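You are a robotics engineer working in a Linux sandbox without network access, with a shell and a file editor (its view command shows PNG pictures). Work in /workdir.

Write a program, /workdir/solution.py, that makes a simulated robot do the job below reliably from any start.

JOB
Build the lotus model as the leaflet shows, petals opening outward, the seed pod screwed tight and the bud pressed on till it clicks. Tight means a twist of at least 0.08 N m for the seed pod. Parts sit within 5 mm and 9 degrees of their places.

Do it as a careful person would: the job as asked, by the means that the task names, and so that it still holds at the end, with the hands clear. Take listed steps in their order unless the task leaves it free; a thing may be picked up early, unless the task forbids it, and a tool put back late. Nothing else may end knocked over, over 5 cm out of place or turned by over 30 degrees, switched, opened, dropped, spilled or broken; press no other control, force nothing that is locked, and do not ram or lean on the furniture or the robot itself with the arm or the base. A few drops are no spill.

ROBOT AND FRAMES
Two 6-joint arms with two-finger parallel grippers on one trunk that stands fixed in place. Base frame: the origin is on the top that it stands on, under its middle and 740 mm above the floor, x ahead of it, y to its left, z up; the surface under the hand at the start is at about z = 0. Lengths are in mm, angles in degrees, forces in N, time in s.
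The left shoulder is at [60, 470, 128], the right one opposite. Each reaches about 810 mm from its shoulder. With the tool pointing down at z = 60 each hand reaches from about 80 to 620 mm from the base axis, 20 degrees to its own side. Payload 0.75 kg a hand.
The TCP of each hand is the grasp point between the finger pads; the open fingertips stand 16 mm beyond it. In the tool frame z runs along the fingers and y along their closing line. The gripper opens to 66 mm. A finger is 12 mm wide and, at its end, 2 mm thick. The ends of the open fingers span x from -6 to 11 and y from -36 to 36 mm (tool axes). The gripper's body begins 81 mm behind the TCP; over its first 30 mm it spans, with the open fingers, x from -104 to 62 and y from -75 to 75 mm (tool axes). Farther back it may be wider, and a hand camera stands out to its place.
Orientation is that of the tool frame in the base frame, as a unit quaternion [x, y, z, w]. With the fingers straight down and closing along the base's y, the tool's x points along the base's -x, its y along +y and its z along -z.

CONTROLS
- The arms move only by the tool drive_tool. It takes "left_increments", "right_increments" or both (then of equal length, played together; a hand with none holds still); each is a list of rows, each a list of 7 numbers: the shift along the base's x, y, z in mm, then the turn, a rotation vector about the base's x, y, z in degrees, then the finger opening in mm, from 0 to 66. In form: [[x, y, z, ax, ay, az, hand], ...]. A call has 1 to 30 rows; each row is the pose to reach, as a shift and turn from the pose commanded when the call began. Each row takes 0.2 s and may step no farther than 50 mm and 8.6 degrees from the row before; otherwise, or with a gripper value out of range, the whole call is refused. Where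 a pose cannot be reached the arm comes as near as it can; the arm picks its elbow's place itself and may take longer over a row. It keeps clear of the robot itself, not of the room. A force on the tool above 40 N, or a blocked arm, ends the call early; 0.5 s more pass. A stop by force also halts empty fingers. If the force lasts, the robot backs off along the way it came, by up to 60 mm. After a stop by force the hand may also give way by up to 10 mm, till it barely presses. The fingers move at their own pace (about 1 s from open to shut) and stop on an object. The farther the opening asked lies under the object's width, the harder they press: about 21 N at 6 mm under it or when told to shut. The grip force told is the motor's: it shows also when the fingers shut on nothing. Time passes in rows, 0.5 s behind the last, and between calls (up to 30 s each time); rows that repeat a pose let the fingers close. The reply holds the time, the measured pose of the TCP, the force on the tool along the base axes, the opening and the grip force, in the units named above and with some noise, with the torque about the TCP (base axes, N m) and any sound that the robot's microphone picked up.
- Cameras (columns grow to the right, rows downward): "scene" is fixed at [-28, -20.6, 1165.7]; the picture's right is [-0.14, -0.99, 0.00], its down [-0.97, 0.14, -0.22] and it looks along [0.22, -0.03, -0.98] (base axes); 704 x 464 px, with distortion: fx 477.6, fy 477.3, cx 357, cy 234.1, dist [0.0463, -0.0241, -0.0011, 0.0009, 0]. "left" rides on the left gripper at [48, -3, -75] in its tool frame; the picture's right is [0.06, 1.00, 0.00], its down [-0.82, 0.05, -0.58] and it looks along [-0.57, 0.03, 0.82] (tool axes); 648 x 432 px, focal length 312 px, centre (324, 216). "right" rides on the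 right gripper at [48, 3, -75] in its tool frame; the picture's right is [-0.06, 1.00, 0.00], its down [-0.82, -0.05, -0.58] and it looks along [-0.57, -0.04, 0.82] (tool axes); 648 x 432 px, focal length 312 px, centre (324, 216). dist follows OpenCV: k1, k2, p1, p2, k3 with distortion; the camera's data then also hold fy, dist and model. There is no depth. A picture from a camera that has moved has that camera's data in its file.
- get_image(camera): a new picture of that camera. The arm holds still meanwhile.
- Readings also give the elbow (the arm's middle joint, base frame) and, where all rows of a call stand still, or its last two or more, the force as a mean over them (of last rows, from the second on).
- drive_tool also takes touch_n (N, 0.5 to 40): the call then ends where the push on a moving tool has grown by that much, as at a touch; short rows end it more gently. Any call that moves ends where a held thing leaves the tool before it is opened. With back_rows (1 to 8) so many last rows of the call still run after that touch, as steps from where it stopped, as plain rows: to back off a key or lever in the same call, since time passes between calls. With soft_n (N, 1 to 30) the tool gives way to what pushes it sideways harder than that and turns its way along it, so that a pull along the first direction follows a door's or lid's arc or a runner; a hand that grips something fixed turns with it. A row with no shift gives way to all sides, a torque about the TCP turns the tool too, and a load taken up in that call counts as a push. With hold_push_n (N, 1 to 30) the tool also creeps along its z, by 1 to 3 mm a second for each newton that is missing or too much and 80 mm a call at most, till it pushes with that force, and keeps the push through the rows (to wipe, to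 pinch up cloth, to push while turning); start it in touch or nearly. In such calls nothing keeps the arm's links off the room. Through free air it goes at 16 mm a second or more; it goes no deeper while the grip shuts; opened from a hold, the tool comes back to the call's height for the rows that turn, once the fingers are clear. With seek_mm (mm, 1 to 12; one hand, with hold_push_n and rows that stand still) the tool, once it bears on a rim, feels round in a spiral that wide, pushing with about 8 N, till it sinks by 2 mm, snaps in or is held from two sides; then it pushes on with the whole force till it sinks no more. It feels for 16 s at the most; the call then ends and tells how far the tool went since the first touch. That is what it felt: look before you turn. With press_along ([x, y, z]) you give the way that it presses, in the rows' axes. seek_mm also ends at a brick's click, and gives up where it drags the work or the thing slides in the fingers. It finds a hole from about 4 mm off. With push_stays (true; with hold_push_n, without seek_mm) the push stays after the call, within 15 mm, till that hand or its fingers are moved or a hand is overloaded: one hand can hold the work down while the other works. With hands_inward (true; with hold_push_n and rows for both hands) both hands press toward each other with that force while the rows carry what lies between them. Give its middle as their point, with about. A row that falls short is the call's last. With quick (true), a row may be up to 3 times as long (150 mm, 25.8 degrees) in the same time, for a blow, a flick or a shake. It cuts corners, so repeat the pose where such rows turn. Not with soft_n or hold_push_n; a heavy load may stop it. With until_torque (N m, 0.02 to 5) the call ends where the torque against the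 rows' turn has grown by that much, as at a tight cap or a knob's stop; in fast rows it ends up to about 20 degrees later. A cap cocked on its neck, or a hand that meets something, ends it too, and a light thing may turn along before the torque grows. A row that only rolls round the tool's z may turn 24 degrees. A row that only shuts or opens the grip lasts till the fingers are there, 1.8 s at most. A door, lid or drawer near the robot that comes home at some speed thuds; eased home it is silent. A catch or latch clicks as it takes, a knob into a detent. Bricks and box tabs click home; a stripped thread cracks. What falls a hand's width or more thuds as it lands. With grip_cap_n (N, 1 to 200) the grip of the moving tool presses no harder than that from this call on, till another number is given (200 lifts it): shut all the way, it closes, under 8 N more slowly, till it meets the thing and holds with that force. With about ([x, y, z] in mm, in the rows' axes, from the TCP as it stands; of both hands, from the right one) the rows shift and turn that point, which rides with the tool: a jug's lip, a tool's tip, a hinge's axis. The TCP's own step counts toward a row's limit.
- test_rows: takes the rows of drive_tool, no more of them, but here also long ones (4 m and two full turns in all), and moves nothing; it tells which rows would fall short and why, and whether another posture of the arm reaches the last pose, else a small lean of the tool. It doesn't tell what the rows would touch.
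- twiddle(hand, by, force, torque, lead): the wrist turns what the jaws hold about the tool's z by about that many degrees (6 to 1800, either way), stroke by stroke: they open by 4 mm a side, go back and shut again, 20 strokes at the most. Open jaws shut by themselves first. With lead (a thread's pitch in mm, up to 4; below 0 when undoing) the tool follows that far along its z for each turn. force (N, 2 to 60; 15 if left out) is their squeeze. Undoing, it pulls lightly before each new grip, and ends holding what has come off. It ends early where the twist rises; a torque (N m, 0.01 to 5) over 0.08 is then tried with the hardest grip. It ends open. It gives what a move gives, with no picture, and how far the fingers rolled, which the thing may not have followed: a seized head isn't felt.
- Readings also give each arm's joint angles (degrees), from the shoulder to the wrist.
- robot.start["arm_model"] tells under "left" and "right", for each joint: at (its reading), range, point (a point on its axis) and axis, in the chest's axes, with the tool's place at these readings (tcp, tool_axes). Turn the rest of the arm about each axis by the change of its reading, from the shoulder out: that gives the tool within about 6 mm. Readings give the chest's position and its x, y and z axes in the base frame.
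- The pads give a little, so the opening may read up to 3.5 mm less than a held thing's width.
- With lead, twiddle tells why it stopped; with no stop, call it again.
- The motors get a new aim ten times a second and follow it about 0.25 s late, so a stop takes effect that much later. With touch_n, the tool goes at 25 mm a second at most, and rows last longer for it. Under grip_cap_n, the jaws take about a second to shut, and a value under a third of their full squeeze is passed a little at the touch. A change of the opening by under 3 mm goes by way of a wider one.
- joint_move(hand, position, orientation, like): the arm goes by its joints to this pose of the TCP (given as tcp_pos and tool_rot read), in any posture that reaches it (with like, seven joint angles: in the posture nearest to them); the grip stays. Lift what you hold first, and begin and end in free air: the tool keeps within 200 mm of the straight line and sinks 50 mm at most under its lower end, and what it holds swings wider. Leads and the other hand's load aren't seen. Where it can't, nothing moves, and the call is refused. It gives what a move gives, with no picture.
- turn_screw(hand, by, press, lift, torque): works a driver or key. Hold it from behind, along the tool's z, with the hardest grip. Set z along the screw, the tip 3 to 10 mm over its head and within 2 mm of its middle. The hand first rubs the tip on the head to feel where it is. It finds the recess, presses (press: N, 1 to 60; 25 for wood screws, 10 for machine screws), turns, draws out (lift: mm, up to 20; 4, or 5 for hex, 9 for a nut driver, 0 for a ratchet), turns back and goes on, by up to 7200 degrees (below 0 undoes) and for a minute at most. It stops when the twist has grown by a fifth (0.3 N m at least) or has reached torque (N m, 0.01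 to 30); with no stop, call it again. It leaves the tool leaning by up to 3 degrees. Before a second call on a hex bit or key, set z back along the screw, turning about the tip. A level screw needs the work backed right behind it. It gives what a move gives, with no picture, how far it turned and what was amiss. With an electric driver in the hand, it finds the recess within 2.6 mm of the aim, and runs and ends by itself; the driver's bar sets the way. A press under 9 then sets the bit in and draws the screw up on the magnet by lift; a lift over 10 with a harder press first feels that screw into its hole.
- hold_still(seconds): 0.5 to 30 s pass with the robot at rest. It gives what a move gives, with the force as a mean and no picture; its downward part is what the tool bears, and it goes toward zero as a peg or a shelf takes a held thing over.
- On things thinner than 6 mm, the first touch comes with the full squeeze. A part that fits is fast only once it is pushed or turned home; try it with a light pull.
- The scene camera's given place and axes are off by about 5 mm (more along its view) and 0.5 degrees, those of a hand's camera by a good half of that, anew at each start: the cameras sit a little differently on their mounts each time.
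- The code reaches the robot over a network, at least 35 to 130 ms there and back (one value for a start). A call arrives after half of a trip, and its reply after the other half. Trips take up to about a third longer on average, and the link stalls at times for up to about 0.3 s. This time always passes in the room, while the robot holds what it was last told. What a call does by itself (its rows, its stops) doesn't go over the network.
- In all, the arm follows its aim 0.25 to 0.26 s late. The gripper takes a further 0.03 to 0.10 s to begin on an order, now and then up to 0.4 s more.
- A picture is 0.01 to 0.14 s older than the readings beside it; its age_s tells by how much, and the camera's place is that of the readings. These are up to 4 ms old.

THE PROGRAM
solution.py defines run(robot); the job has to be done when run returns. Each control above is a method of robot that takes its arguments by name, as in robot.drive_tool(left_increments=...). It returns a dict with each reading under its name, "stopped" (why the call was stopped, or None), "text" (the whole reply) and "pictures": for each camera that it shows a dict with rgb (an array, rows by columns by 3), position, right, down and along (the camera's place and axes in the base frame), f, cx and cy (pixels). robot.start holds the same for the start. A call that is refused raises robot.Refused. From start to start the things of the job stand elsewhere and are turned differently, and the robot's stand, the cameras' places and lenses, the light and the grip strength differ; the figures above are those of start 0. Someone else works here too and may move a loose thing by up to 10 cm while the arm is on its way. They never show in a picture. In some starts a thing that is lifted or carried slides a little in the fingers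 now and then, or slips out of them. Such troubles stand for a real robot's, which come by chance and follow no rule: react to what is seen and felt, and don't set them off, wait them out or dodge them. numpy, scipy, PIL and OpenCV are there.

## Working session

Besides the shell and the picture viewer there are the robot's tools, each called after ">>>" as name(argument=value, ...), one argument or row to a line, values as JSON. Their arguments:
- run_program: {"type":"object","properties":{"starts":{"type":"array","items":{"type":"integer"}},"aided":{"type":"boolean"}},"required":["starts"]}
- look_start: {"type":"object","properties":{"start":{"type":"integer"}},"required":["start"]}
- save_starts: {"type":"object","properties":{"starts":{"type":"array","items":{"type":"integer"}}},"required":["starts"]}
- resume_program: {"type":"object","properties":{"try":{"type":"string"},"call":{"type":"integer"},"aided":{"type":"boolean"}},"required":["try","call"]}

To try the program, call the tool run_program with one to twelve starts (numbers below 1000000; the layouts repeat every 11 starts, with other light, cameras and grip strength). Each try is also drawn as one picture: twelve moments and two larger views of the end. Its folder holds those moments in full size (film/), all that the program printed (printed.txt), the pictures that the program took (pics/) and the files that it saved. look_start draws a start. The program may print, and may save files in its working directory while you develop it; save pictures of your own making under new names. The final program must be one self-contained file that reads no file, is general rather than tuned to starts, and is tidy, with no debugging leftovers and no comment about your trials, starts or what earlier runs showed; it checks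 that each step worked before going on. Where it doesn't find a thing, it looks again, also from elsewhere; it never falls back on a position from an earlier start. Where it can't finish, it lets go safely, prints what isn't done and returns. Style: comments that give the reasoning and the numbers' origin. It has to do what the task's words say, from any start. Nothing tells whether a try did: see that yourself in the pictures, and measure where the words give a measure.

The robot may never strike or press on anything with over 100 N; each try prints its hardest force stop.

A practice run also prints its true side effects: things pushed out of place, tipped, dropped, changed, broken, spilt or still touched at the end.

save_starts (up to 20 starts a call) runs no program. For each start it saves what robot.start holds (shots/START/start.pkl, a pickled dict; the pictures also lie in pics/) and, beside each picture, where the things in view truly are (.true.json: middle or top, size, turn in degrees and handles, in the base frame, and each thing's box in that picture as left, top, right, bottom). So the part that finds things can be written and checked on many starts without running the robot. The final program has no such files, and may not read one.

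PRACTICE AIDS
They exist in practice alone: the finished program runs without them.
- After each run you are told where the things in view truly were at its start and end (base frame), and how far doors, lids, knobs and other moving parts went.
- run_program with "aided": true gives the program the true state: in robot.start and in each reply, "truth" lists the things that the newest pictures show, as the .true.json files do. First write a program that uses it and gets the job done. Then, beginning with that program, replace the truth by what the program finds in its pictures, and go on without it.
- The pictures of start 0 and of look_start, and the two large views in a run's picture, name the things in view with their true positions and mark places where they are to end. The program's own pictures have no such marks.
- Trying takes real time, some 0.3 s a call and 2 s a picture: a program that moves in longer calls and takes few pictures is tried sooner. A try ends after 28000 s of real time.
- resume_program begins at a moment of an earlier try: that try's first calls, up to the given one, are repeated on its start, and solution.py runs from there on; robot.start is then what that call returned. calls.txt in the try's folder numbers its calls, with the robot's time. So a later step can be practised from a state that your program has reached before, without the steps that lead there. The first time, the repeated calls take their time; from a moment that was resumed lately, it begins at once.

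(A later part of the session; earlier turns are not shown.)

```bash
cd /workdir && cat src/75_plan* src/90_job*
```

```text
# ---------------------------------------------------------------- planning

class Joint:
    """How a part goes into the model: what carries it, its seats there, and the way that its foot takes.

    `mouth` is the foot's height above the seat where it enters, and `bite` the depth from which it is surely in.
    The way's points are given from the mouth, and kept in the seat's frame.
    """

    def __init__(self, carrier, seats, mouth, way=((0, 0, 24), (0, 0, 6)), bite=2.2):
        self.carrier, self.seats, self.mouth, self.bite = carrier, seats, mouth, bite
        self.way = [np.add(point, Z * mouth) for point in way]


HOLE_DEPTH, SLOT_DEPTH = 19.6, 12      # as far as the parts go in
JOINTS = {"leaf": Joint("base", [pose((*HOLES["leaf"], BASE_TOP - HOLE_DEPTH))], HOLE_DEPTH, bite=3),
          "stem": Joint("base", [pose((*HOLES["stem"], BASE_TOP - HOLE_DEPTH)) @ turned(Z, 60 * k) for k in range(6)], HOLE_DEPTH),
          "ring": Joint("stem", [pose(Z * HUB_TOP)], POST_TOP - HUB_TOP, [(0, 0, 28), (0, 0, 6)]),
          "pod": Joint("stem", [pose(Z * POST_TOP)], STUD_TOP - POST_TOP, bite=0.8),       # the thread stops it 1.7 mm in
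          "large": Joint("stem", [slot @ pose(Z * -SLOT_DEPTH) for slot in SLOTS["large"]], SLOT_DEPTH, [(6, 0, 24), (0, 0, 6)]),
          # The stamens overhang the inner slots, so a small petal comes in aslant.
          "small": Joint("stem", [slot @ pose(Z * -SLOT_DEPTH) for slot in SLOTS["small"]], SLOT_DEPTH, [(10, 0, 28), (3.5, 0, 6)]),
          "stalk": Joint("base", [pose((*HOLES["stalk"], BASE_TOP - HOLE_DEPTH))], HOLE_DEPTH, bite=3),
          "bud": Joint("stalk", [pose(Z * STALK_SHOULDER)], STALK_TOP - STALK_SHOULDER)}
STAND_OFF, LIFT = 48, 30               # how far back a hand waits and looks; how far a part is lifted straight up
HANDOVER = 5                           # the cost of passing a part from hand to hand
MEETING_TURNS = np.array([spin(Z * yaw) @ spin(X * tilt) @ spin(Y * roll)
                          for yaw in (0, -30, 30) for tilt in (0, -25, 25) for roll in range(0, 360, 30)])
MEETING_PLACES = np.array(list(itertools.product((220, 310, 400), (-200, -100, 0, 100, 200), (150, 240))), float)


class Planner:
    """Finds the chain of grasps that takes one kind of part from where it is into the model."""

    def __init__(self, room, kind):
        self.room, self.kind, self.joint = room, kind, JOINTS[kind]
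        self.carrier = room.the(self.joint.carrier)
        taken = [thing.pose[:2, 3] for thing in room.things if thing.kind == kind and thing.holder is self.carrier]
        seats = [seat for seat in self.joint.seats if all(norm(seat[:2, 3] - at) > 7 for at in taken)]
        spins = range(0, 360, 15) if kind in NECKS and kind != "stem" else (0,)
        self.seats = np.array([seat @ turned(Z, yaw) for seat in seats for yaw in spins])
        self.rated = {}
        # A part that stands askew in its seat is out of the way by the time it is fitted anew.
        self.astray = [thing for thing in room.things if thing.kind == kind and not thing.holder and thing.middle[2] > 30]

    def fittings(self, arm, held, grasp):
        """The cost of each free seat for this arm, with the part at the pose `held` in its hand."""
        if grasp.fitting is None:
            return np.full(len(self.seats), np.inf)
        places, back = self.carrier.place() @ self.seats, inverse(held)
        costs = grasp.fitting + self.room.postures(arm, places @ back, grasp.opening - 3, skip=self.astray, margin=1.0)
        for k in np.flatnonzero(np.isfinite(costs)):
            above = places[k] @ pose(self.joint.way[0]) @ back
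            costs[k] += self.room.postures(arm, [above], grasp.width, (self.kind, held), self.astray)[0] / 2
        return costs

    def best_seat(self, arm, held, grasp):
        """The easiest seat from which the hand also gets out again, with its cost."""
        costs = self.fittings(arm, held, grasp)
        for k in np.argsort(costs)[:np.isfinite(costs).sum()]:
            joints = arm.joints_for(self.carrier.place() @ self.seats[k] @ inverse(held))
            if self.room.way_out(arm, joints, grasp.opening - 3, STAND_OFF, self.astray, 0.5):
                return costs[k], self.seats[k]
        return np.inf, None

    def finish_cost(self, arm, grasp):
        if (arm, grasp.name) not in self.rated:
            self.rated[arm, grasp.name] = self.best_seat(arm, inverse(grasp.tool), grasp)[0]
        return self.rated[arm, grasp.name]

    def meeting(self, giver, held, hold, grasp):
        """Where the giver can offer the part for this grasp of the other hand: (cost, the giver's joint angles)."""
        taker, between = self.room.partner(giver), held @ grasp.tool
        # The line from wrist to wrist is laid about along the line from shoulder to shoulder.
        across = unit(Z - between[:3, 2])
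        aside = unit(np.cross(across, between[:3, 2] + 0.01 * X + 0.02 * Y))
        tools = np.tile(np.eye(4), (len(MEETING_PLACES), len(MEETING_TURNS), 1, 1))
        tools[..., :3, :3] = MEETING_TURNS @ np.array([giver.side * aside, -giver.side * across, -np.cross(aside, across)])
        tools[..., :3, 3] = MEETING_PLACES[:, None]
        tools = tools.reshape(-1, 4, 4)
        ours, theirs = giver.joints_for(tools), taker.joints_for(tools @ between)
        waiting = taker.joints_for(tools @ between @ pose(Z * -STAND_OFF))
        costs = (strain(ours) + strain(theirs) + strain(waiting) / 2 + strain(giver.joints_for(tools @ pose(Z * -STAND_OFF))) / 2
                 + np.nan_to_num(abs(ours - giver.joints).max(1) + abs(theirs[:, 5])) / 200 + tools[:, 2, 3] / 300
                 + ramp(np.linalg.norm(tools[:, :2, 3] - self.room.the("base").middle[:2], axis=1), 190, 110))    # not over the model
        best = np.argsort(costs)[:min(60, np.isfinite(costs).sum())]
        for arm, joints, opening, load in ((giver, ours, hold.opening, (self.kind, held)), (taker, theirs, grasp.opening, None),
                                           (taker, waiting, grasp.opening, None)):
            if len(best):
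                best = best[self.room.clearance(arm, joints[best], opening, load) > 18]
        return (costs[best[0]] / 2, ours[best[0]]) if len(best) else (np.inf, None)

    def relay(self, giver, held, hold, further=True):
        """The best next handover: (cost to the end, the other hand's grasp, the giver's joint angles).

        If the other hand can't fit the part, it holds it for the giver to take it anew.
        """
        taker, best = self.room.partner(giver), (np.inf, None, None)
        fitting = [(HANDOVER + grasp.cost + self.finish_cost(taker, grasp), grasp, False) for grasp in grasps(self.kind)]
        passing = [(2 * HANDOVER + grasp.cost, grasp, True) for grasp in grasps(self.kind) if further]
        tries = 0
        for cost, grasp, again in sorted(fitting + passing, key=lambda option: option[0]):
            if cost + 2 >= best[0] or tries > (6 if best[1] else 30):
                break
            if hands_clear(held @ grasp.tool, hold.opening, grasp.opening):
                if again:
                    if grasp.name not in self.rated.setdefault(taker, {}):
                        self.rated[taker][grasp.name] = self.relay(taker, inverse(grasp.tool), grasp, further=False)[0]
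                    cost += self.rated[taker][grasp.name] - HANDOVER
                if cost < best[0]:
                    tries += 1
                    extra, joints = self.meeting(giver, held, hold, grasp)
                    best = min(best, (cost + extra, grasp, joints), key=lambda option: option[0])
        return best

    def picks(self, arm, thing, skip, margin):
        """The grasps by which this arm can take the part up, with their costs."""
        found = []
        for opening, group in itertools.groupby(sorted(grasps(self.kind), key=lambda grasp: grasp.opening), lambda grasp: grasp.opening):
            group = list(group)
            tools = thing.place() @ np.array([grasp.tool for grasp in group])
            costs = self.room.postures(arm, tools, opening, skip=skip, margin=margin)
            for failed in self.room.mishaps:
                alike = ramp(np.einsum("nij,ij->n", tools[:, :3, :3], failed[:3, :3]), 2.6, 3)      # within 35 degrees
                costs += (1.5 + 4 * alike) * (np.linalg.norm(tools[:, :3, 3] - failed[:3, 3], axis=1) < 30)
            tools[:, 2, 3] += LIFT
            costs += strain(arm.joints_for(tools)) / 2
            found += [(cost + grasp.cost, grasp) for cost, grasp in zip(costs, group) if np.isfinite(cost)]
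        return found

    def first_step(self, things):
        """Which of these parts to take up, and how: (arm, part, grasp, what the fingers may brush)."""
        light = [thing for thing in self.room.things if thing.kind in BLADES and thing.holder is None]
        for brushed, margin in (([], 0.8), (light, -1.0)):
            options = []
            for arm in self.room.arms:
                partner = self.room.partner(arm)
                passed = min(min(self.finish_cost(each, grasp) for grasp in grasps(self.kind)) + count * HANDOVER
                             for each, count in ((partner, 1), (arm, 2)))
                options += [(cost + min(self.finish_cost(arm, grasp), passed), cost, arm, thing, grasp)
                            for thing in things for cost, grasp in self.picks(arm, thing, [thing] + brushed, margin)]
            best, tries = (np.inf, None), 0
            for hope, cost, arm, thing, grasp in sorted(options, key=lambda option: option[0]):
                if hope + 2.5 >= best[0] or tries > (3 if best[1] else 25):
                    break
                if self.room.way_out(arm, arm.joints_for(thing.place() @ grasp.tool), grasp.opening, STAND_OFF, brushed, margin):
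                    onward = self.finish_cost(arm, grasp)
                    if onward > HANDOVER + 3:
                        onward, tries = min(onward, self.relay(arm, inverse(grasp.tool), grasp)[0]), tries + 1
                    best = min(best, (cost + onward, (arm, thing, grasp, brushed)), key=lambda option: option[0])
            if best[1]:
                DEBUG('plan', best[1][0].name, best[1][1].middle.round(), best[1][2].name, cost=best[0], brushed=len(brushed))
                return best[1]
        raise Failed("no way was found to take up the %s" % NAMES[self.kind])


# ---------------------------------------------------------------- the job

ORDER = ["leaf", "stem", "ring", "pod"] + ["large"] * 6 + ["small"] * 6 + ["stalk", "bud"]       # as on the leaflet
TALL = ("base", "leaf", "stem", "stalk")
TABLE = np.array([(0, -680, 0), (660, 680, 150)])


def less(kinds, things):
    """The list of kinds with one entry struck out for each of the things."""
    return list((collections.Counter(kinds) - collections.Counter(thing.kind for thing in things)).elements())


class Builder:
    def __init__(self, robot):
        self.link = Link(robot)
        self.room = Room(self.link)
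        self.hands = Hands(self.room)
        self.doubted = []               # mounted parts that are to be looked at from all sides

    def mounted(self):
        return [thing for thing in self.room.things if thing.seat is not None]

    def undone(self):
        return less(ORDER, self.mounted())

    def missing(self):
        """The kinds of the parts whose place is not known."""
        return less(["base"] + ORDER, self.room.things)

    def find(self, views, low, high):
        things = self.room.things
        for tall in (True, False):
            wanted = [kind for kind in self.missing() if (kind in TALL) == tall]
            if wanted:
                things += search(wanted, views, things, np.maximum(low, TABLE[0]), np.minimum(high, [*TABLE[1, :2], 150 if tall else 80]))
        DEBUG('found; missing', self.missing())

    def take_stock(self):
        room, views = self.room, survey(self.link)
        points = calibrate(room.arms, views)
        for arm in room.arms:
            arm.white = table_colour([view for view in views if view.arm is arm])
        room.things.append(find_leaflet(points, views))
        room.things += search(["left tray", "right tray", *TALL], views, room.things, *TABLE)
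        self.find(views, *TABLE)
        # The table stands in a corner of the room, and the trays keep their places on it.
        trays = np.array([thing.pose[:3, 3] for thing in room.things if "tray" in thing.kind])
        room.table, room.right_wall, room.back_wall = trays[:, 2].mean(), trays[:, 1].min() - 405, trays[:, 0].mean() + 400
        DEBUG('stock', *['%s %s %.2f' % (t.kind, t.middle.round().astype(int).tolist(), t.support) for t in room.things[3:]])

    def tour(self, arm, stops):
        """Pictures from those of the joint angles that the arm can get to."""
        room, views = self.room, []
        room.park(room.partner(arm))
        if not room.held_by(arm):
            arm.gap = 66
        for joints in stops:
            if within_range(joints) and room.clearance(arm, joints, 66, room.load(arm), other=room.partner(arm))[0] > 14:
                room.travel(arm, joints, rest=2)
                views.append(self.link.look(arm))
        return views

    def photograph(self, spot, distance, count):
        """Pictures of a spot from several sides, by the free hand that gets round it best."""
        tours = [(arm, self.room.viewpoints(arm, spot, distance, count)) for arm in self.room.arms if not self.room.held_by(arm)]
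        return self.tour(*max(tours, key=lambda option: len(option[1]) - norm(option[0].shoulder - spot) / 300))

    def look_for(self, spot):
        """Looks for the missing parts round a spot: a part that is moved or falls stays within some 100 mm."""
        spot = np.clip(spot * [1, 1, 0], (100, -560, 0), (520, 560, 0))
        self.find(self.photograph(spot, 290, 5), spot - [170, 170, 0], spot + 170)

    def look_everywhere(self):
        views = [view for arm in self.room.arms for view in self.tour(arm, [arm.joints_for(mirrored(arm, *place)) for place in SURVEY])]
        self.find(views, *TABLE)
        if self.missing() and self.room.the("base"):
            self.look_for(self.room.the("base").middle)

    def inspect(self, things):
        """Looks at the model from all sides; those of the things that don't sit right count as loose or missing again."""
        room, base = self.room, self.room.the("base")
        views = self.photograph(base.middle + Z * 60, 300, 5)
        model = [thing for thing in room.things if base in thing.carriers()]
        posts = {thing: PLAY for thing in model if thing.holder is base and thing not in things}
        fit({base: [5, 5, 2, 0.3, 0.3, 3], **posts}, views, room.things, COARSE + (0.6,))
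        DEBUG('inspect base', base.support)
        if base.support < 0.4:
            rest = [thing for thing in room.things if thing not in model]
            for found in search(["base"], views, rest, base.middle * [1, 1, 0] - [220, 220, 0], base.middle + [220, 220, 40]):
                # Once parts stand in its holes, its two ends are told apart by how it lay before.
                flip = 180 * (len(model) > 1 and found.pose[:3, 0] @ base.pose[:3, 0] < 0)
                base.pose = found.pose @ turned(Z, flip)
                fit({base: [3, 3, 1, 0.3, 0.3, 2], **posts}, views, room.things, WIDE)
            if base.support < 0.4:
                raise Failed("the base was not found again")
        for thing in sorted(things, key=lambda each: ORDER.index(each.kind)):
            thing.pose = thing.seat
            fit({thing: SEATED}, best_views(views, thing, room.things, 3) or views, room.things, WIDE)
            DEBUG_VIEW('inspect %s %d' % (thing.kind, things.index(thing)), best_views(views, thing, room.things, 2), [thing], room.things)
            bears_others = any(other.holder is thing for other in model)
            if thing.support < 0.33 and thing.seen > 40 and not bears_others:
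                room.things.remove(thing)
            elif not sits_right(thing) and thing.support > 0.55 and not bears_others:
                thing.pass_to(None)
        self.doubted = []
        if self.missing():
            self.find(views, base.middle * [1, 1, 0] - [220, 220, 0], base.middle + 220)

    def mount(self, kind):
        room = self.room
        if not room.the(kind) or kind in self.missing() and not any(each.kind == kind and each.seat is None for each in room.things) or not room.the("base"):
            self.look_everywhere()
        loose = [thing for thing in room.things if thing.kind == kind and thing.seat is None]
        if not loose or not room.the("base"):
            raise Failed("the %s was not found" % NAMES[kind if room.the("base") else "base"])
        planner = Planner(room, kind)
        thing = next((thing for thing in loose if thing.holder), None)
        if thing is None:
            arm, thing, grasp, brushed = planner.first_step(loose)
            self.hands.pick(arm, thing, grasp, brushed)
        for _ in range(4):
            arm = thing.holder
            cost, seat = planner.best_seat(arm, thing.pose, thing.grasp)
            onward, grasp, joints = planner.relay(arm, thing.pose, thing.grasp) if cost > HANDOVER + 3 else (np.inf, None, None)
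            DEBUG('next', arm.name, fit=cost, relay=onward, grasp=grasp and grasp.name, at=grasp and arm.tool_at(joints)[:3, 3].round())
            if onward < cost:
                self.hands.hand_over(arm, thing, grasp, joints)
            elif seat is not None:
                if not Fitting(self.hands, arm, thing, seat).run():
                    self.doubted.append(thing)
                return
        raise Failed("the %s can't be fitted as it is held" % NAMES[kind])

    def recover(self, lost, start_afresh):
        """Gets the hands clear, finds out what they still hold, and looks again for what has gone astray."""
        room, astray = self.room, []
        for thing in room.things:
            if isinstance(thing.holder, Thing) and thing.seat is None:       # left between two strokes
                thing.pass_to(None)
        for arm in sorted(room.arms, key=lambda each: room.held_by(each) is not None):
            thing = room.held_by(arm)
            arm.relax(0 if thing else max(arm.gap, arm.opening + 10), grip_cap_n=200)
            if thing and arm.opening < EMPTY:
                thing.pass_to(None)
                astray.append(thing)
            elif thing and (start_afresh or thing is lost):
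                self.hands.set_down(arm, thing)
                astray.append(thing)
            elif not thing and room.clearance(arm, arm.joints, arm.opening, other=room.partner(arm))[0] < 15:
                self.hands.draw_back(arm)
        if lost and (lost.kind == "base" or lost.seat is not None):
            self.inspect([thing for thing in self.mounted() if thing is lost])
        elif lost and lost not in astray:
            astray.append(lost)
        for thing in astray:
            room.things.remove(thing)
            self.look_for(thing.middle)

    def build(self):
        """Mounts part after part, and at the end looks the whole model over."""
        in_a_row, checks = 0, 2
        for _ in range(70):
            CHECKPOINT('before_%s' % (self.undone() + ['end'])[0], self)
            try:
                if self.doubted:
                    self.inspect(self.doubted)
                elif self.undone():
                    self.mount(self.undone()[0])
                    in_a_row = 0
                elif checks:
                    checks -= 1
                    self.inspect(self.mounted())
                    checks *= bool(self.undone())
                else:
                    return
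            except Failed as trouble:
                DEBUG('TROUBLE', trouble, trace=True)
                in_a_row += 1
                if in_a_row > 9:
                    raise
                with contextlib.suppress(Failed):       # the next attempt shows what is still amiss
                    self.recover(trouble.thing if isinstance(trouble, Lost) else None, in_a_row % 3 == 0)

    def stand_back(self):
        """Sets down whatever is still held and takes both hands away from the model."""
        for arm in self.room.arms:
            with contextlib.suppress(Failed):
                if self.room.held_by(arm):
                    self.hands.set_down(arm, self.room.held_by(arm))
        for arm in self.room.arms * 2:                  # one may have to wait for the other
            with contextlib.suppress(Failed):
                self.room.park(arm)


def run(robot):
    builder = Builder(robot)
    try:
        builder.take_stock()
        builder.build()
    except Failed as trouble:
        print("Stopped: %s." % trouble)
    finally:
        builder.stand_back()
    undone = collections.Counter(builder.undone())
    print("Not mounted: " + ", ".join("%s (%d)" % (NAMES[kind], count) for kind, count in undone.items()) if undone else "The lotus is built.")
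```

```bash
cd /workdir && cat src/80_hands*
```

```text
# ---------------------------------------------------------------- handling the parts

class Lost(Failed):
    """The pictures do not show a part where it should be."""

    def __init__(self, thing):
        super().__init__("the %s is not where it was" % NAMES[thing.kind])
        self.thing = thing


BORNE_OUT = 0.45                       # right poses get a support of 0.55 to 0.95, wrong ones seldom as much as this
WIDE, NEAR = COARSE[1:] + (0.6,), COARSE[3:] + (0.6,)
# How far a pose may be off (x, y, z, turns).  In the hand a part slides along the pads and swivels between them.
LYING, IN_HAND, STEADY = [4, 4, 1.5, 3, 3, 4], [2, 1, 2, 4, 8, 4], [0.7, 0.5, 0.7, 2, 3, 2]
SLIPS = np.array([(0, 0, 0, 0, 0, 0), (0, 0, 0, 0, 7, 0), (0, 0, 0, 0, -7, 0), (0, 0, 6, 0, 0, 0), (0, 0, 2, 0, 18, 0),
                  (0, 0, 2, 0, -18, 0), (0, 0, 4, 0, 35, 0), (0, 0, 4, 0, -35, 0)], float)
EMPTY = 1.2                            # fingers that shut further hold nothing: a petal keeps them 2.8 mm apart


class Hands:
    """Takes parts up, passes them on and lets them go, each time by sight."""

    def __init__(self, room):
        self.room, self.link = room, room.link

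    def sight(self, thing, views, spread, slips=SLIPS[:1], loose=()):
        """Fits a part to pictures, from further first guesses if it fits badly; tells whether they bear it out."""
        if isinstance(thing.holder, Arm) and thing.holder.opening < EMPTY:
            raise Lost(thing)
        first, fits = thing.pose, []
        for slip in slips:
            thing.pose = turned_about(first, FINGERTIPS, slip)
            fit({thing: spread}, views, self.room.things, WIDE, loose=loose)
            fits.append((thing.support - 0.03 * slip.any(), thing.pose))
            if thing.support > 0.72:
                break
        thing.support, thing.pose = max(fits, key=lambda option: option[0])
        DEBUG('  sight', thing.kind, [round(each[0], 2) for each in fits], moved=moved(thing, first))
        DEBUG_VIEW('sight ' + thing.kind, views, [thing], self.room.things)
        if thing.support < BORNE_OUT:
            thing.pose = first
        return thing.support >= BORNE_OUT

    def approach(self, arm, thing, grasp, brushed):
        """Brings the open fingers round the part, after a look from close by."""
        room = self.room

        def way_in(length):
            path = room.way_out(arm, arm.joints_for(thing.place() @ grasp.tool), grasp.opening, length, brushed, -1.5)
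            if path is None:
                raise Failed("no room to reach the %s" % NAMES[thing.kind])
            return path[-1]

        arm.gap = max(grasp.opening, 50)                 # wide open, the fingers hide less
        room.travel(arm, way_in(STAND_OFF), rest=2)
        # In the other hand it is turned as that hand saw it, but the two arms' ideas of a place differ by up to 3 mm.
        if not self.sight(thing, [self.link.look(arm)], [2.5, 2.5, 2.5, 2, 2, 2] if thing.holder else LYING):
            raise Lost(thing)
        goal, near = thing.place() @ grasp.tool, arm.tool_at(way_in(26))
        arm.gap = grasp.opening
        arm.slide(near, speed=0.4, rest=2)
        arm.settle(near, FINGERTIPS, (2, 3, 2), 2)
        arm.slide(goal, speed=0.2, free=False)
        off = arm.settle(goal, FINGERTIPS, (1.5, 1.0, 2), 4)
        DEBUG('  at grasp', off, twist_between(goal, arm.tool))
        if off > 2.5:
            raise Failed("the fingers did not get round the %s" % NAMES[thing.kind])

    def close_on(self, arm, thing, grasp):
        """Shuts the fingers; they draw the part to their middle and square it up."""
        arm.relax(0)
        DEBUG('  gripped', grasp.name, opening=arm.opening, width=grasp.width)
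        if not max(EMPTY, grasp.width - 6) < arm.opening < grasp.width + 4:
            arm.grip(grasp.opening)
            raise Failed("the fingers did not close on the %s" % NAMES[thing.kind])
        thing.pass_to(arm)
        point, closing = apply(thing.pose, grasp.point), thing.pose[:3, :3] @ grasp.tool[:3, 1]
        thing.pose, thing.grasp = turned_about(thing.pose, point, np.r_[-point * Y, np.cross(closing, Y) / RAD]), grasp

    def pick(self, arm, thing, grasp, brushed):
        self.room.park(self.room.partner(arm))
        self.room.mishaps.append(thing.place() @ grasp.tool)        # struck out again once it has worked
        self.approach(arm, thing, grasp, brushed)
        self.close_on(arm, thing, grasp)
        arm.slide(shifted(arm.tool, Z * LIFT), rest=2)
        self.sight(thing, [self.link.look(arm)], IN_HAND, SLIPS)
        self.room.mishaps.pop()

    def hand_over(self, giver, thing, grasp, joints):
        room, taker, hold = self.room, self.room.partner(giver), thing.grasp
        if room.clearance(giver, joints, giver.opening, room.load(giver), other=taker)[0] < 20:
            room.park(taker)
        room.travel(giver, joints, rest=2)
        giver.relax()
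        self.sight(thing, [self.link.look(giver)], IN_HAND, SLIPS)
        if not hands_clear(thing.pose @ grasp.tool, hold.opening, grasp.opening, 2):
            raise Failed("the %s has shifted in the hand" % NAMES[thing.kind])
        CHECKPOINT('offer', self)
        self.approach(taker, thing, grasp, [])
        self.close_on(taker, thing, grasp)
        giver.grip(hold.opening)
        giver.slide(giver.tool @ pose(Z * -STAND_OFF), rest=2)
        views = [self.link.look(taker), self.link.look(giver)]
        self.sight(thing, views, IN_HAND, SLIPS, loose=views[1:])

    def draw_back(self, arm):
        """Takes an open hand straight out from between the parts."""
        for margin in (0.5, -1.5, -np.inf):
            path = self.room.way_out(arm, arm.joints, arm.opening, STAND_OFF, margin=margin)
            if path:
                return arm.follow(path, 0.25, rest=2)
        raise Failed("the %s hand can't draw back" % arm.name)

    def let_go(self, arm, thing, holder):
        """Opens the fingers a little and draws them back."""
        arm.relax()
        arm.grip(thing.grasp.opening - 3)
        thing.pass_to(holder)
        self.draw_back(arm)

    def set_down(self, arm, thing):
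        """Puts a part on a free piece of the table, as low and as upright as it can be held."""
        room, shape = self.room, thing.shape
        spots = np.array([(x, y * arm.side, 0.0) for x in range(140, 460, 35) for y in range(0, 560, 35)])
        others = np.vstack([apply(each.place(), each.shape.skin(12)[0]) for each in room.things if each is not thing])
        free = np.minimum(cKDTree(others[:, :2]).query(spots[:, :2])[0], 75)
        spots = spots[np.argsort(np.linalg.norm(spots - (280, 260 * arm.side, 0), axis=1) / 12 - free)[:6]]
        tools, costs = [], []
        for spot, yaw, pitch in itertools.product(spots, range(0, 360, 45), range(-30, 76, 15)):
            held = hand_pose(spot * 0, yaw, pitch) @ thing.pose
            middle, lowest = apply(held, shape.centre), apply(held, shape.corners)[..., 2].min()
            tools.append(hand_pose(spot - middle * [1, 1, 0] + Z * (room.table + 2.5 - lowest), yaw, pitch))
            costs.append((middle[2] - lowest) / 10 if thing.kind in BLADES else angle_between(held[:3, 2], Z) / 4)
        above = np.array([shifted(tool, Z * LIFT) for tool in tools])
        costs += room.postures(arm, tools, thing.grasp.opening) + room.postures(arm, above, arm.opening, room.load(arm), margin=8)
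        if not np.isfinite(costs).any():
            raise Failed("no place was found to set the %s down" % NAMES[thing.kind])
        room.park(room.partner(arm))
        room.travel(arm, arm.joints_for(above[np.argmin(costs)]))
        arm.slide(tools[np.argmin(costs)], speed=0.15, free=False)
        self.let_go(arm, thing, None)


# ---------------------------------------------------------------- putting a part in

# A mouth catches a part from about 1 mm off, while sight errs by 0.4 mm and a move by 0.7 mm.  So the first
# pecks aim at its middle, and later ones go round it in case sight is further off.
PECKS = [0 * X] * 3 + [1.1 * flat(90 + 144 * k) for k in range(5)] + [0 * X] + [2 * flat(90 + 154 * k) for k in range(7)]
PLAY = [0.3, 0.3, 0.4, 1.2, 1.2, 1.5]  # how a stem or stalk moves in its hole
SEATED = [1, 1, 2.5, 4, 4, 4]
TIGHT = 0.11                           # N m: the 0.08 asked for, and a margin for the motors' rough sense of torque
POD_REACH = 522                        # with the fingers straight down over the stem an arm gives out at about 550 mm


def sits_right(thing):
    """Well within the 5 mm and 9 degrees that the job allows."""
    off = inverse(thing.seat) @ thing.pose
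    turn = norm(turn_of(off[:3, :3])) if thing.kind in BLADES else angle_between(off[:3, 2], Z)
    DEBUG('  sits', thing.kind, thing.support, thing.seen, off[:3, 3], turn_of(off[:3, :3]))
    return norm(off[:3, 3]) < 3.5 and turn < 7.5


class Fitting:
    """One attempt to put a held part into its seat, while the other hand's camera watches from the side."""

    def __init__(self, hands, arm, thing, seat):
        self.hands, self.room, self.link = hands, hands.room, hands.link
        self.arm, self.thing, self.seat, self.joint = arm, thing, seat, JOINTS[thing.kind]
        self.base, self.carrier = self.room.the("base"), self.room.the(self.joint.carrier)
        self.riders = [other for other in self.room.things if other.holder is self.carrier and other.kind == "pod"]
        self.watcher, self.shift = None, np.zeros(3)
        self.drag = self.way_nearer() if thing.kind == "stem" else 0 * X

    def tool_for(self, foot):
        """The tool's pose that puts the part upright with its foot at this point of the seat's frame."""
        return self.carrier.place() @ self.seat @ pose(foot) @ inverse(self.thing.pose)

    def foot(self):
        """Where the part's foot is, in the seat's frame."""
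        return (inverse(self.carrier.place() @ self.seat) @ self.thing.place())[:3, 3]

    def way_nearer(self):
        """How to shift the base, by 40 mm at most, so that an arm can screw the pod on from straight above."""
        hole = (self.base.pose @ self.seat)[:3, 3]
        rim = apply(self.base.pose, lathe([(100, 6), (100, 20)], 96, squash=0.76).reshape(-1, 3))
        shifts = np.array([0 * X] + [length * flat(angle) for length in (10, 20, 30, 40) for angle in range(90, 271, 15)])
        free = self.room.gaps(rim + shifts[:, None], np.zeros(len(rim)), [each for each in self.room.things if self.base in each.carriers()])
        far = cdist((hole + shifts)[:, :2], [arm.shoulder[:2] for arm in self.room.arms]).min(1)
        costs = np.maximum(far - POD_REACH, 0) + 0.3 * np.linalg.norm(shifts, axis=1) + shifts.any(1) * (5 + 25 * ramp(free, 6, 2))
        return shifts[costs.argmin()]

    def take_places(self):
        """The working hand goes above the seat, and the other to where it sees the part come down."""
        arm, room, thing, other = self.arm, self.room, self.thing, self.room.partner(self.arm)
        room.park(other)
        room.travel(arm, arm.joints_for(self.tool_for(self.joint.way[0])))
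        at_mouth, seated = (arm.joints_for(self.tool_for(Z * height)) for height in (self.joint.mouth, 0))
        last = arm.joints_for(shifted(arm.tool_at(seated), self.drag))
        busy = [at_mouth, arm.joints, seated, last] + (room.way_out(arm, last, 44, STAND_OFF, margin=-np.inf) or [])[-1:]
        if thing.kind == "pod":
            busy += [np.r_[joints[:5], roll] for joints in (seated, busy[-1]) for roll in range(-165, 166, 30)]
        where, points = arm.tool_at(at_mouth) @ thing.pose, thing.shape.skin(4)[0]
        low = points[points[:, 2] < 16]
        points = np.vstack([low[::len(low) // 20], thing.shape.probes[thing.shape.probes[:, 2] < 60]])
        face = where[:3, :3] @ BLADES[thing.kind].cut(0.4, [0])[1] if thing.kind in BLADES else None
        post = room.lookout(other, apply(where, points), busy, face)
        DEBUG('lookout', post, drag=self.drag)
        if post is not None:
            self.watcher, other.gap = other, 66
            room.travel(other, post)
        self.link.drive({each: [each.joints - each.sag(each.joints)] * 3 for each in room.arms}, free=False)

    def look(self):
        views = [self.link.look(arm) for arm in (self.arm, self.watcher) if arm]
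        for view in views[1:]:
            view.shift = self.shift
        return views

    def watch(self, views, spread, shifted_by=0.7, rounds=NEAR):
        """Fits part and model to the same pictures, so that the arms' and the cameras' errors drop out."""
        model = {self.carrier: PLAY, self.base: np.multiply([1, 1, 0.6, 0.1, 0.1, 0.6], shifted_by)}
        spreads = {self.thing: spread, **model} if spread else model
        firsts = [thing.pose for thing in spreads]
        fit(spreads, views, self.room.things, rounds, self.riders, views[1:])
        self.shift = views[-1].shift
        DEBUG('  watch', *['%.2f' % thing.support for thing in spreads], foot=self.foot(), held=moved(list(spreads)[0], firsts[0]), base=moved(self.base, firsts[-1])[[0, 1, 2, 5]], shift=self.shift.round(1))
        DEBUG_VIEW('watch ' + self.thing.kind, views, list(spreads), self.room.things)
        # The glossy base shows few edges, and much of it is often hidden.
        if self.carrier.support < (0.33 if self.carrier is self.base else BORNE_OUT):
            for thing, first in zip(spreads, firsts):
                thing.pose = first
            raise Lost(self.carrier)

    def locate(self):
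        """The part may have slid on the way here, and the model may have been moved."""
        views = self.look()
        self.watch(views, None, 4, COARSE)
        if not self.hands.sight(self.thing, views, IN_HAND, SLIPS, views[1:]):
            raise Lost(self.thing)
        self.watch(views, STEADY)

    def follow(self):
        """Like locate, for a part that has only been touched."""
        views = self.look()
        self.hands.sight(self.thing, views, IN_HAND, SLIPS[:3], views[1:])
        self.watch(views, STEADY)
        if self.thing.support < BORNE_OUT - 0.1:
            raise Lost(self.thing)

    def move(self, *feet, **options):
        return self.arm.slide(*[self.tool_for(foot) for foot in feet], speed=0.08, **options)

    def is_in(self, depth):
        foot = self.foot()
        return foot[2] < self.joint.mouth - depth and norm(foot[:2]) < 2

    def enter(self):
        """Pecks at the mouth, lightly and without sliding on it, till the part goes in."""
        mouth, poise = self.joint.mouth, self.joint.way[-1]
        for count, aim in enumerate(PECKS):
            self.move(aim + poise, rest=1)
            if count % 2 or not count or self.thing.kind in BLADES:
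                self.follow()
            self.move(aim + Z * (mouth + 2), aim + Z * (mouth - 4.5), free=False)
            DEBUG('  peck', count, aim[:2], felt=self.foot())
            if self.foot()[2] < mouth - self.joint.bite / 2:
                self.follow()
                if self.is_in(self.joint.bite) and (self.thing.kind in ("pod", "bud") or self.push_home()):
                    return
            self.withdraw(2)
        raise Failed("the %s would not go in" % NAMES[self.thing.kind])

    def withdraw(self, height):
        """Straight up, till the foot is that high above the mouth."""
        rise = self.joint.mouth + height - self.foot()[2]
        if rise > 3:
            self.arm.slide(shifted(self.arm.tool, Z * rise), speed=0.1, free=False)

    def push_home(self):
        """The parts slide in freely, so a few newtons will do."""
        self.move(Z * -1.5, free=False)
        for _ in range(3):
            self.follow()
            if self.is_in(self.joint.mouth - 1.6):
                return True
            self.arm.lean_on(self.tool_for(Z * max(-1, self.foot()[2] - 4)))
        return False

    def click_home(self):
        """Presses harder by some 4 N at a time, up to about 35 N."""
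        self.move(Z * -1, free=False)
        for _ in range(9):
            DEBUG('  pressing', self.foot(), self.link.heard)
            if "click" in self.link.heard:
                return
            self.arm.lean_on(self.tool_for(Z * (self.foot()[2] - 3)))
        if "click" not in self.link.heard:
            raise Failed("the bud did not click")

    def screw_home(self):
        """Turns the pod down in strokes of the wrist, some eight of 300 degrees, and then tightens it."""
        arm, thing = self.arm, self.thing
        for stroke in range(16):
            aims = [np.r_[arm.aim[:5], each[5]] for each in arm.paced([np.r_[arm.joints[:5], 150]])]
            stopped = self.link.drive({arm: aims}, free=False, may_stop=True, until_torque=0.06)["stopped"]
            DEBUG('  stroke', stroke, arm.joints[5], self.foot(), arm.opening)
            if stopped:
                self.watch(self.look(), STEADY, 1.5, WIDE)
                if self.is_in(self.joint.mouth - 1.5):
                    break
            arm.relax(44, grip_cap_n=200)
            thing.pass_to(self.carrier)
            arm.follow([np.r_[arm.joints[:5], -150]], rest=1)
            self.watch(self.look(), [0.5, 0.5, 1, 1, 1, 0.1], 1.5)
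            if not self.is_in(self.joint.bite):
                raise Lost(thing)
            upright = self.carrier.place() @ pose(thing.pose[:3, 3])
            goal = min((upright @ turned(Z, yaw) @ thing.grasp.tool for yaw in range(360)), key=lambda tool: -tool[:3, 0] @ arm.tool[:3, 0])
            arm.settle(goal, FINGERTIPS, (0.9, 1.5, 1.5), 4)
            arm.relax(0, grip_cap_n=8)
            thing.pass_to(arm)
            thing.pose = shifted(thing.pose, -apply(thing.pose, thing.grasp.point) * Y)
        else:
            raise Failed("the seed pod does not come down on its thread")
        CHECKPOINT('snug', self)
        for _ in range(3):
            reply = self.link.call("twiddle", hand=arm.name, by=60, force=15, torque=TIGHT, lead=1.0)
            DEBUG('  twiddle', reply['stopped'])
            arm.forget_aim()
            arm.grip(44, grip_cap_n=200)
            if "rose to the torque" in str(reply["stopped"]):
                return
        raise Failed("the seed pod does not get tight")

    def run(self):
        """Tells whether the pictures show the part in its seat afterwards."""
        arm, thing = self.arm, self.thing
        self.take_places()
        CHECKPOINT('hover', self)
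        self.locate()
        self.link.heard = ""
        try:
            self.enter()
            if thing.kind == "bud":
                self.click_home()
        except Failed:
            self.withdraw(4)
            self.move(self.joint.way[0])
            raise
        if thing.kind == "pod":
            self.screw_home()
        if self.drag.any():
            start = arm.tool
            arm.slide(shifted(start, self.drag), speed=0.08, free=False)
            self.base.pose = shifted(self.base.pose, (arm.tool - start)[:3, 3] * [1, 1, 0])
        self.hands.let_go(arm, thing, self.carrier)
        thing.pose = thing.seat = self.seat
        self.watch(self.look(), SEATED, 4 if self.drag.any() or thing.kind == "pod" else 1.5, WIDE)
        return sits_right(thing) and thing.support > BORNE_OUT
```

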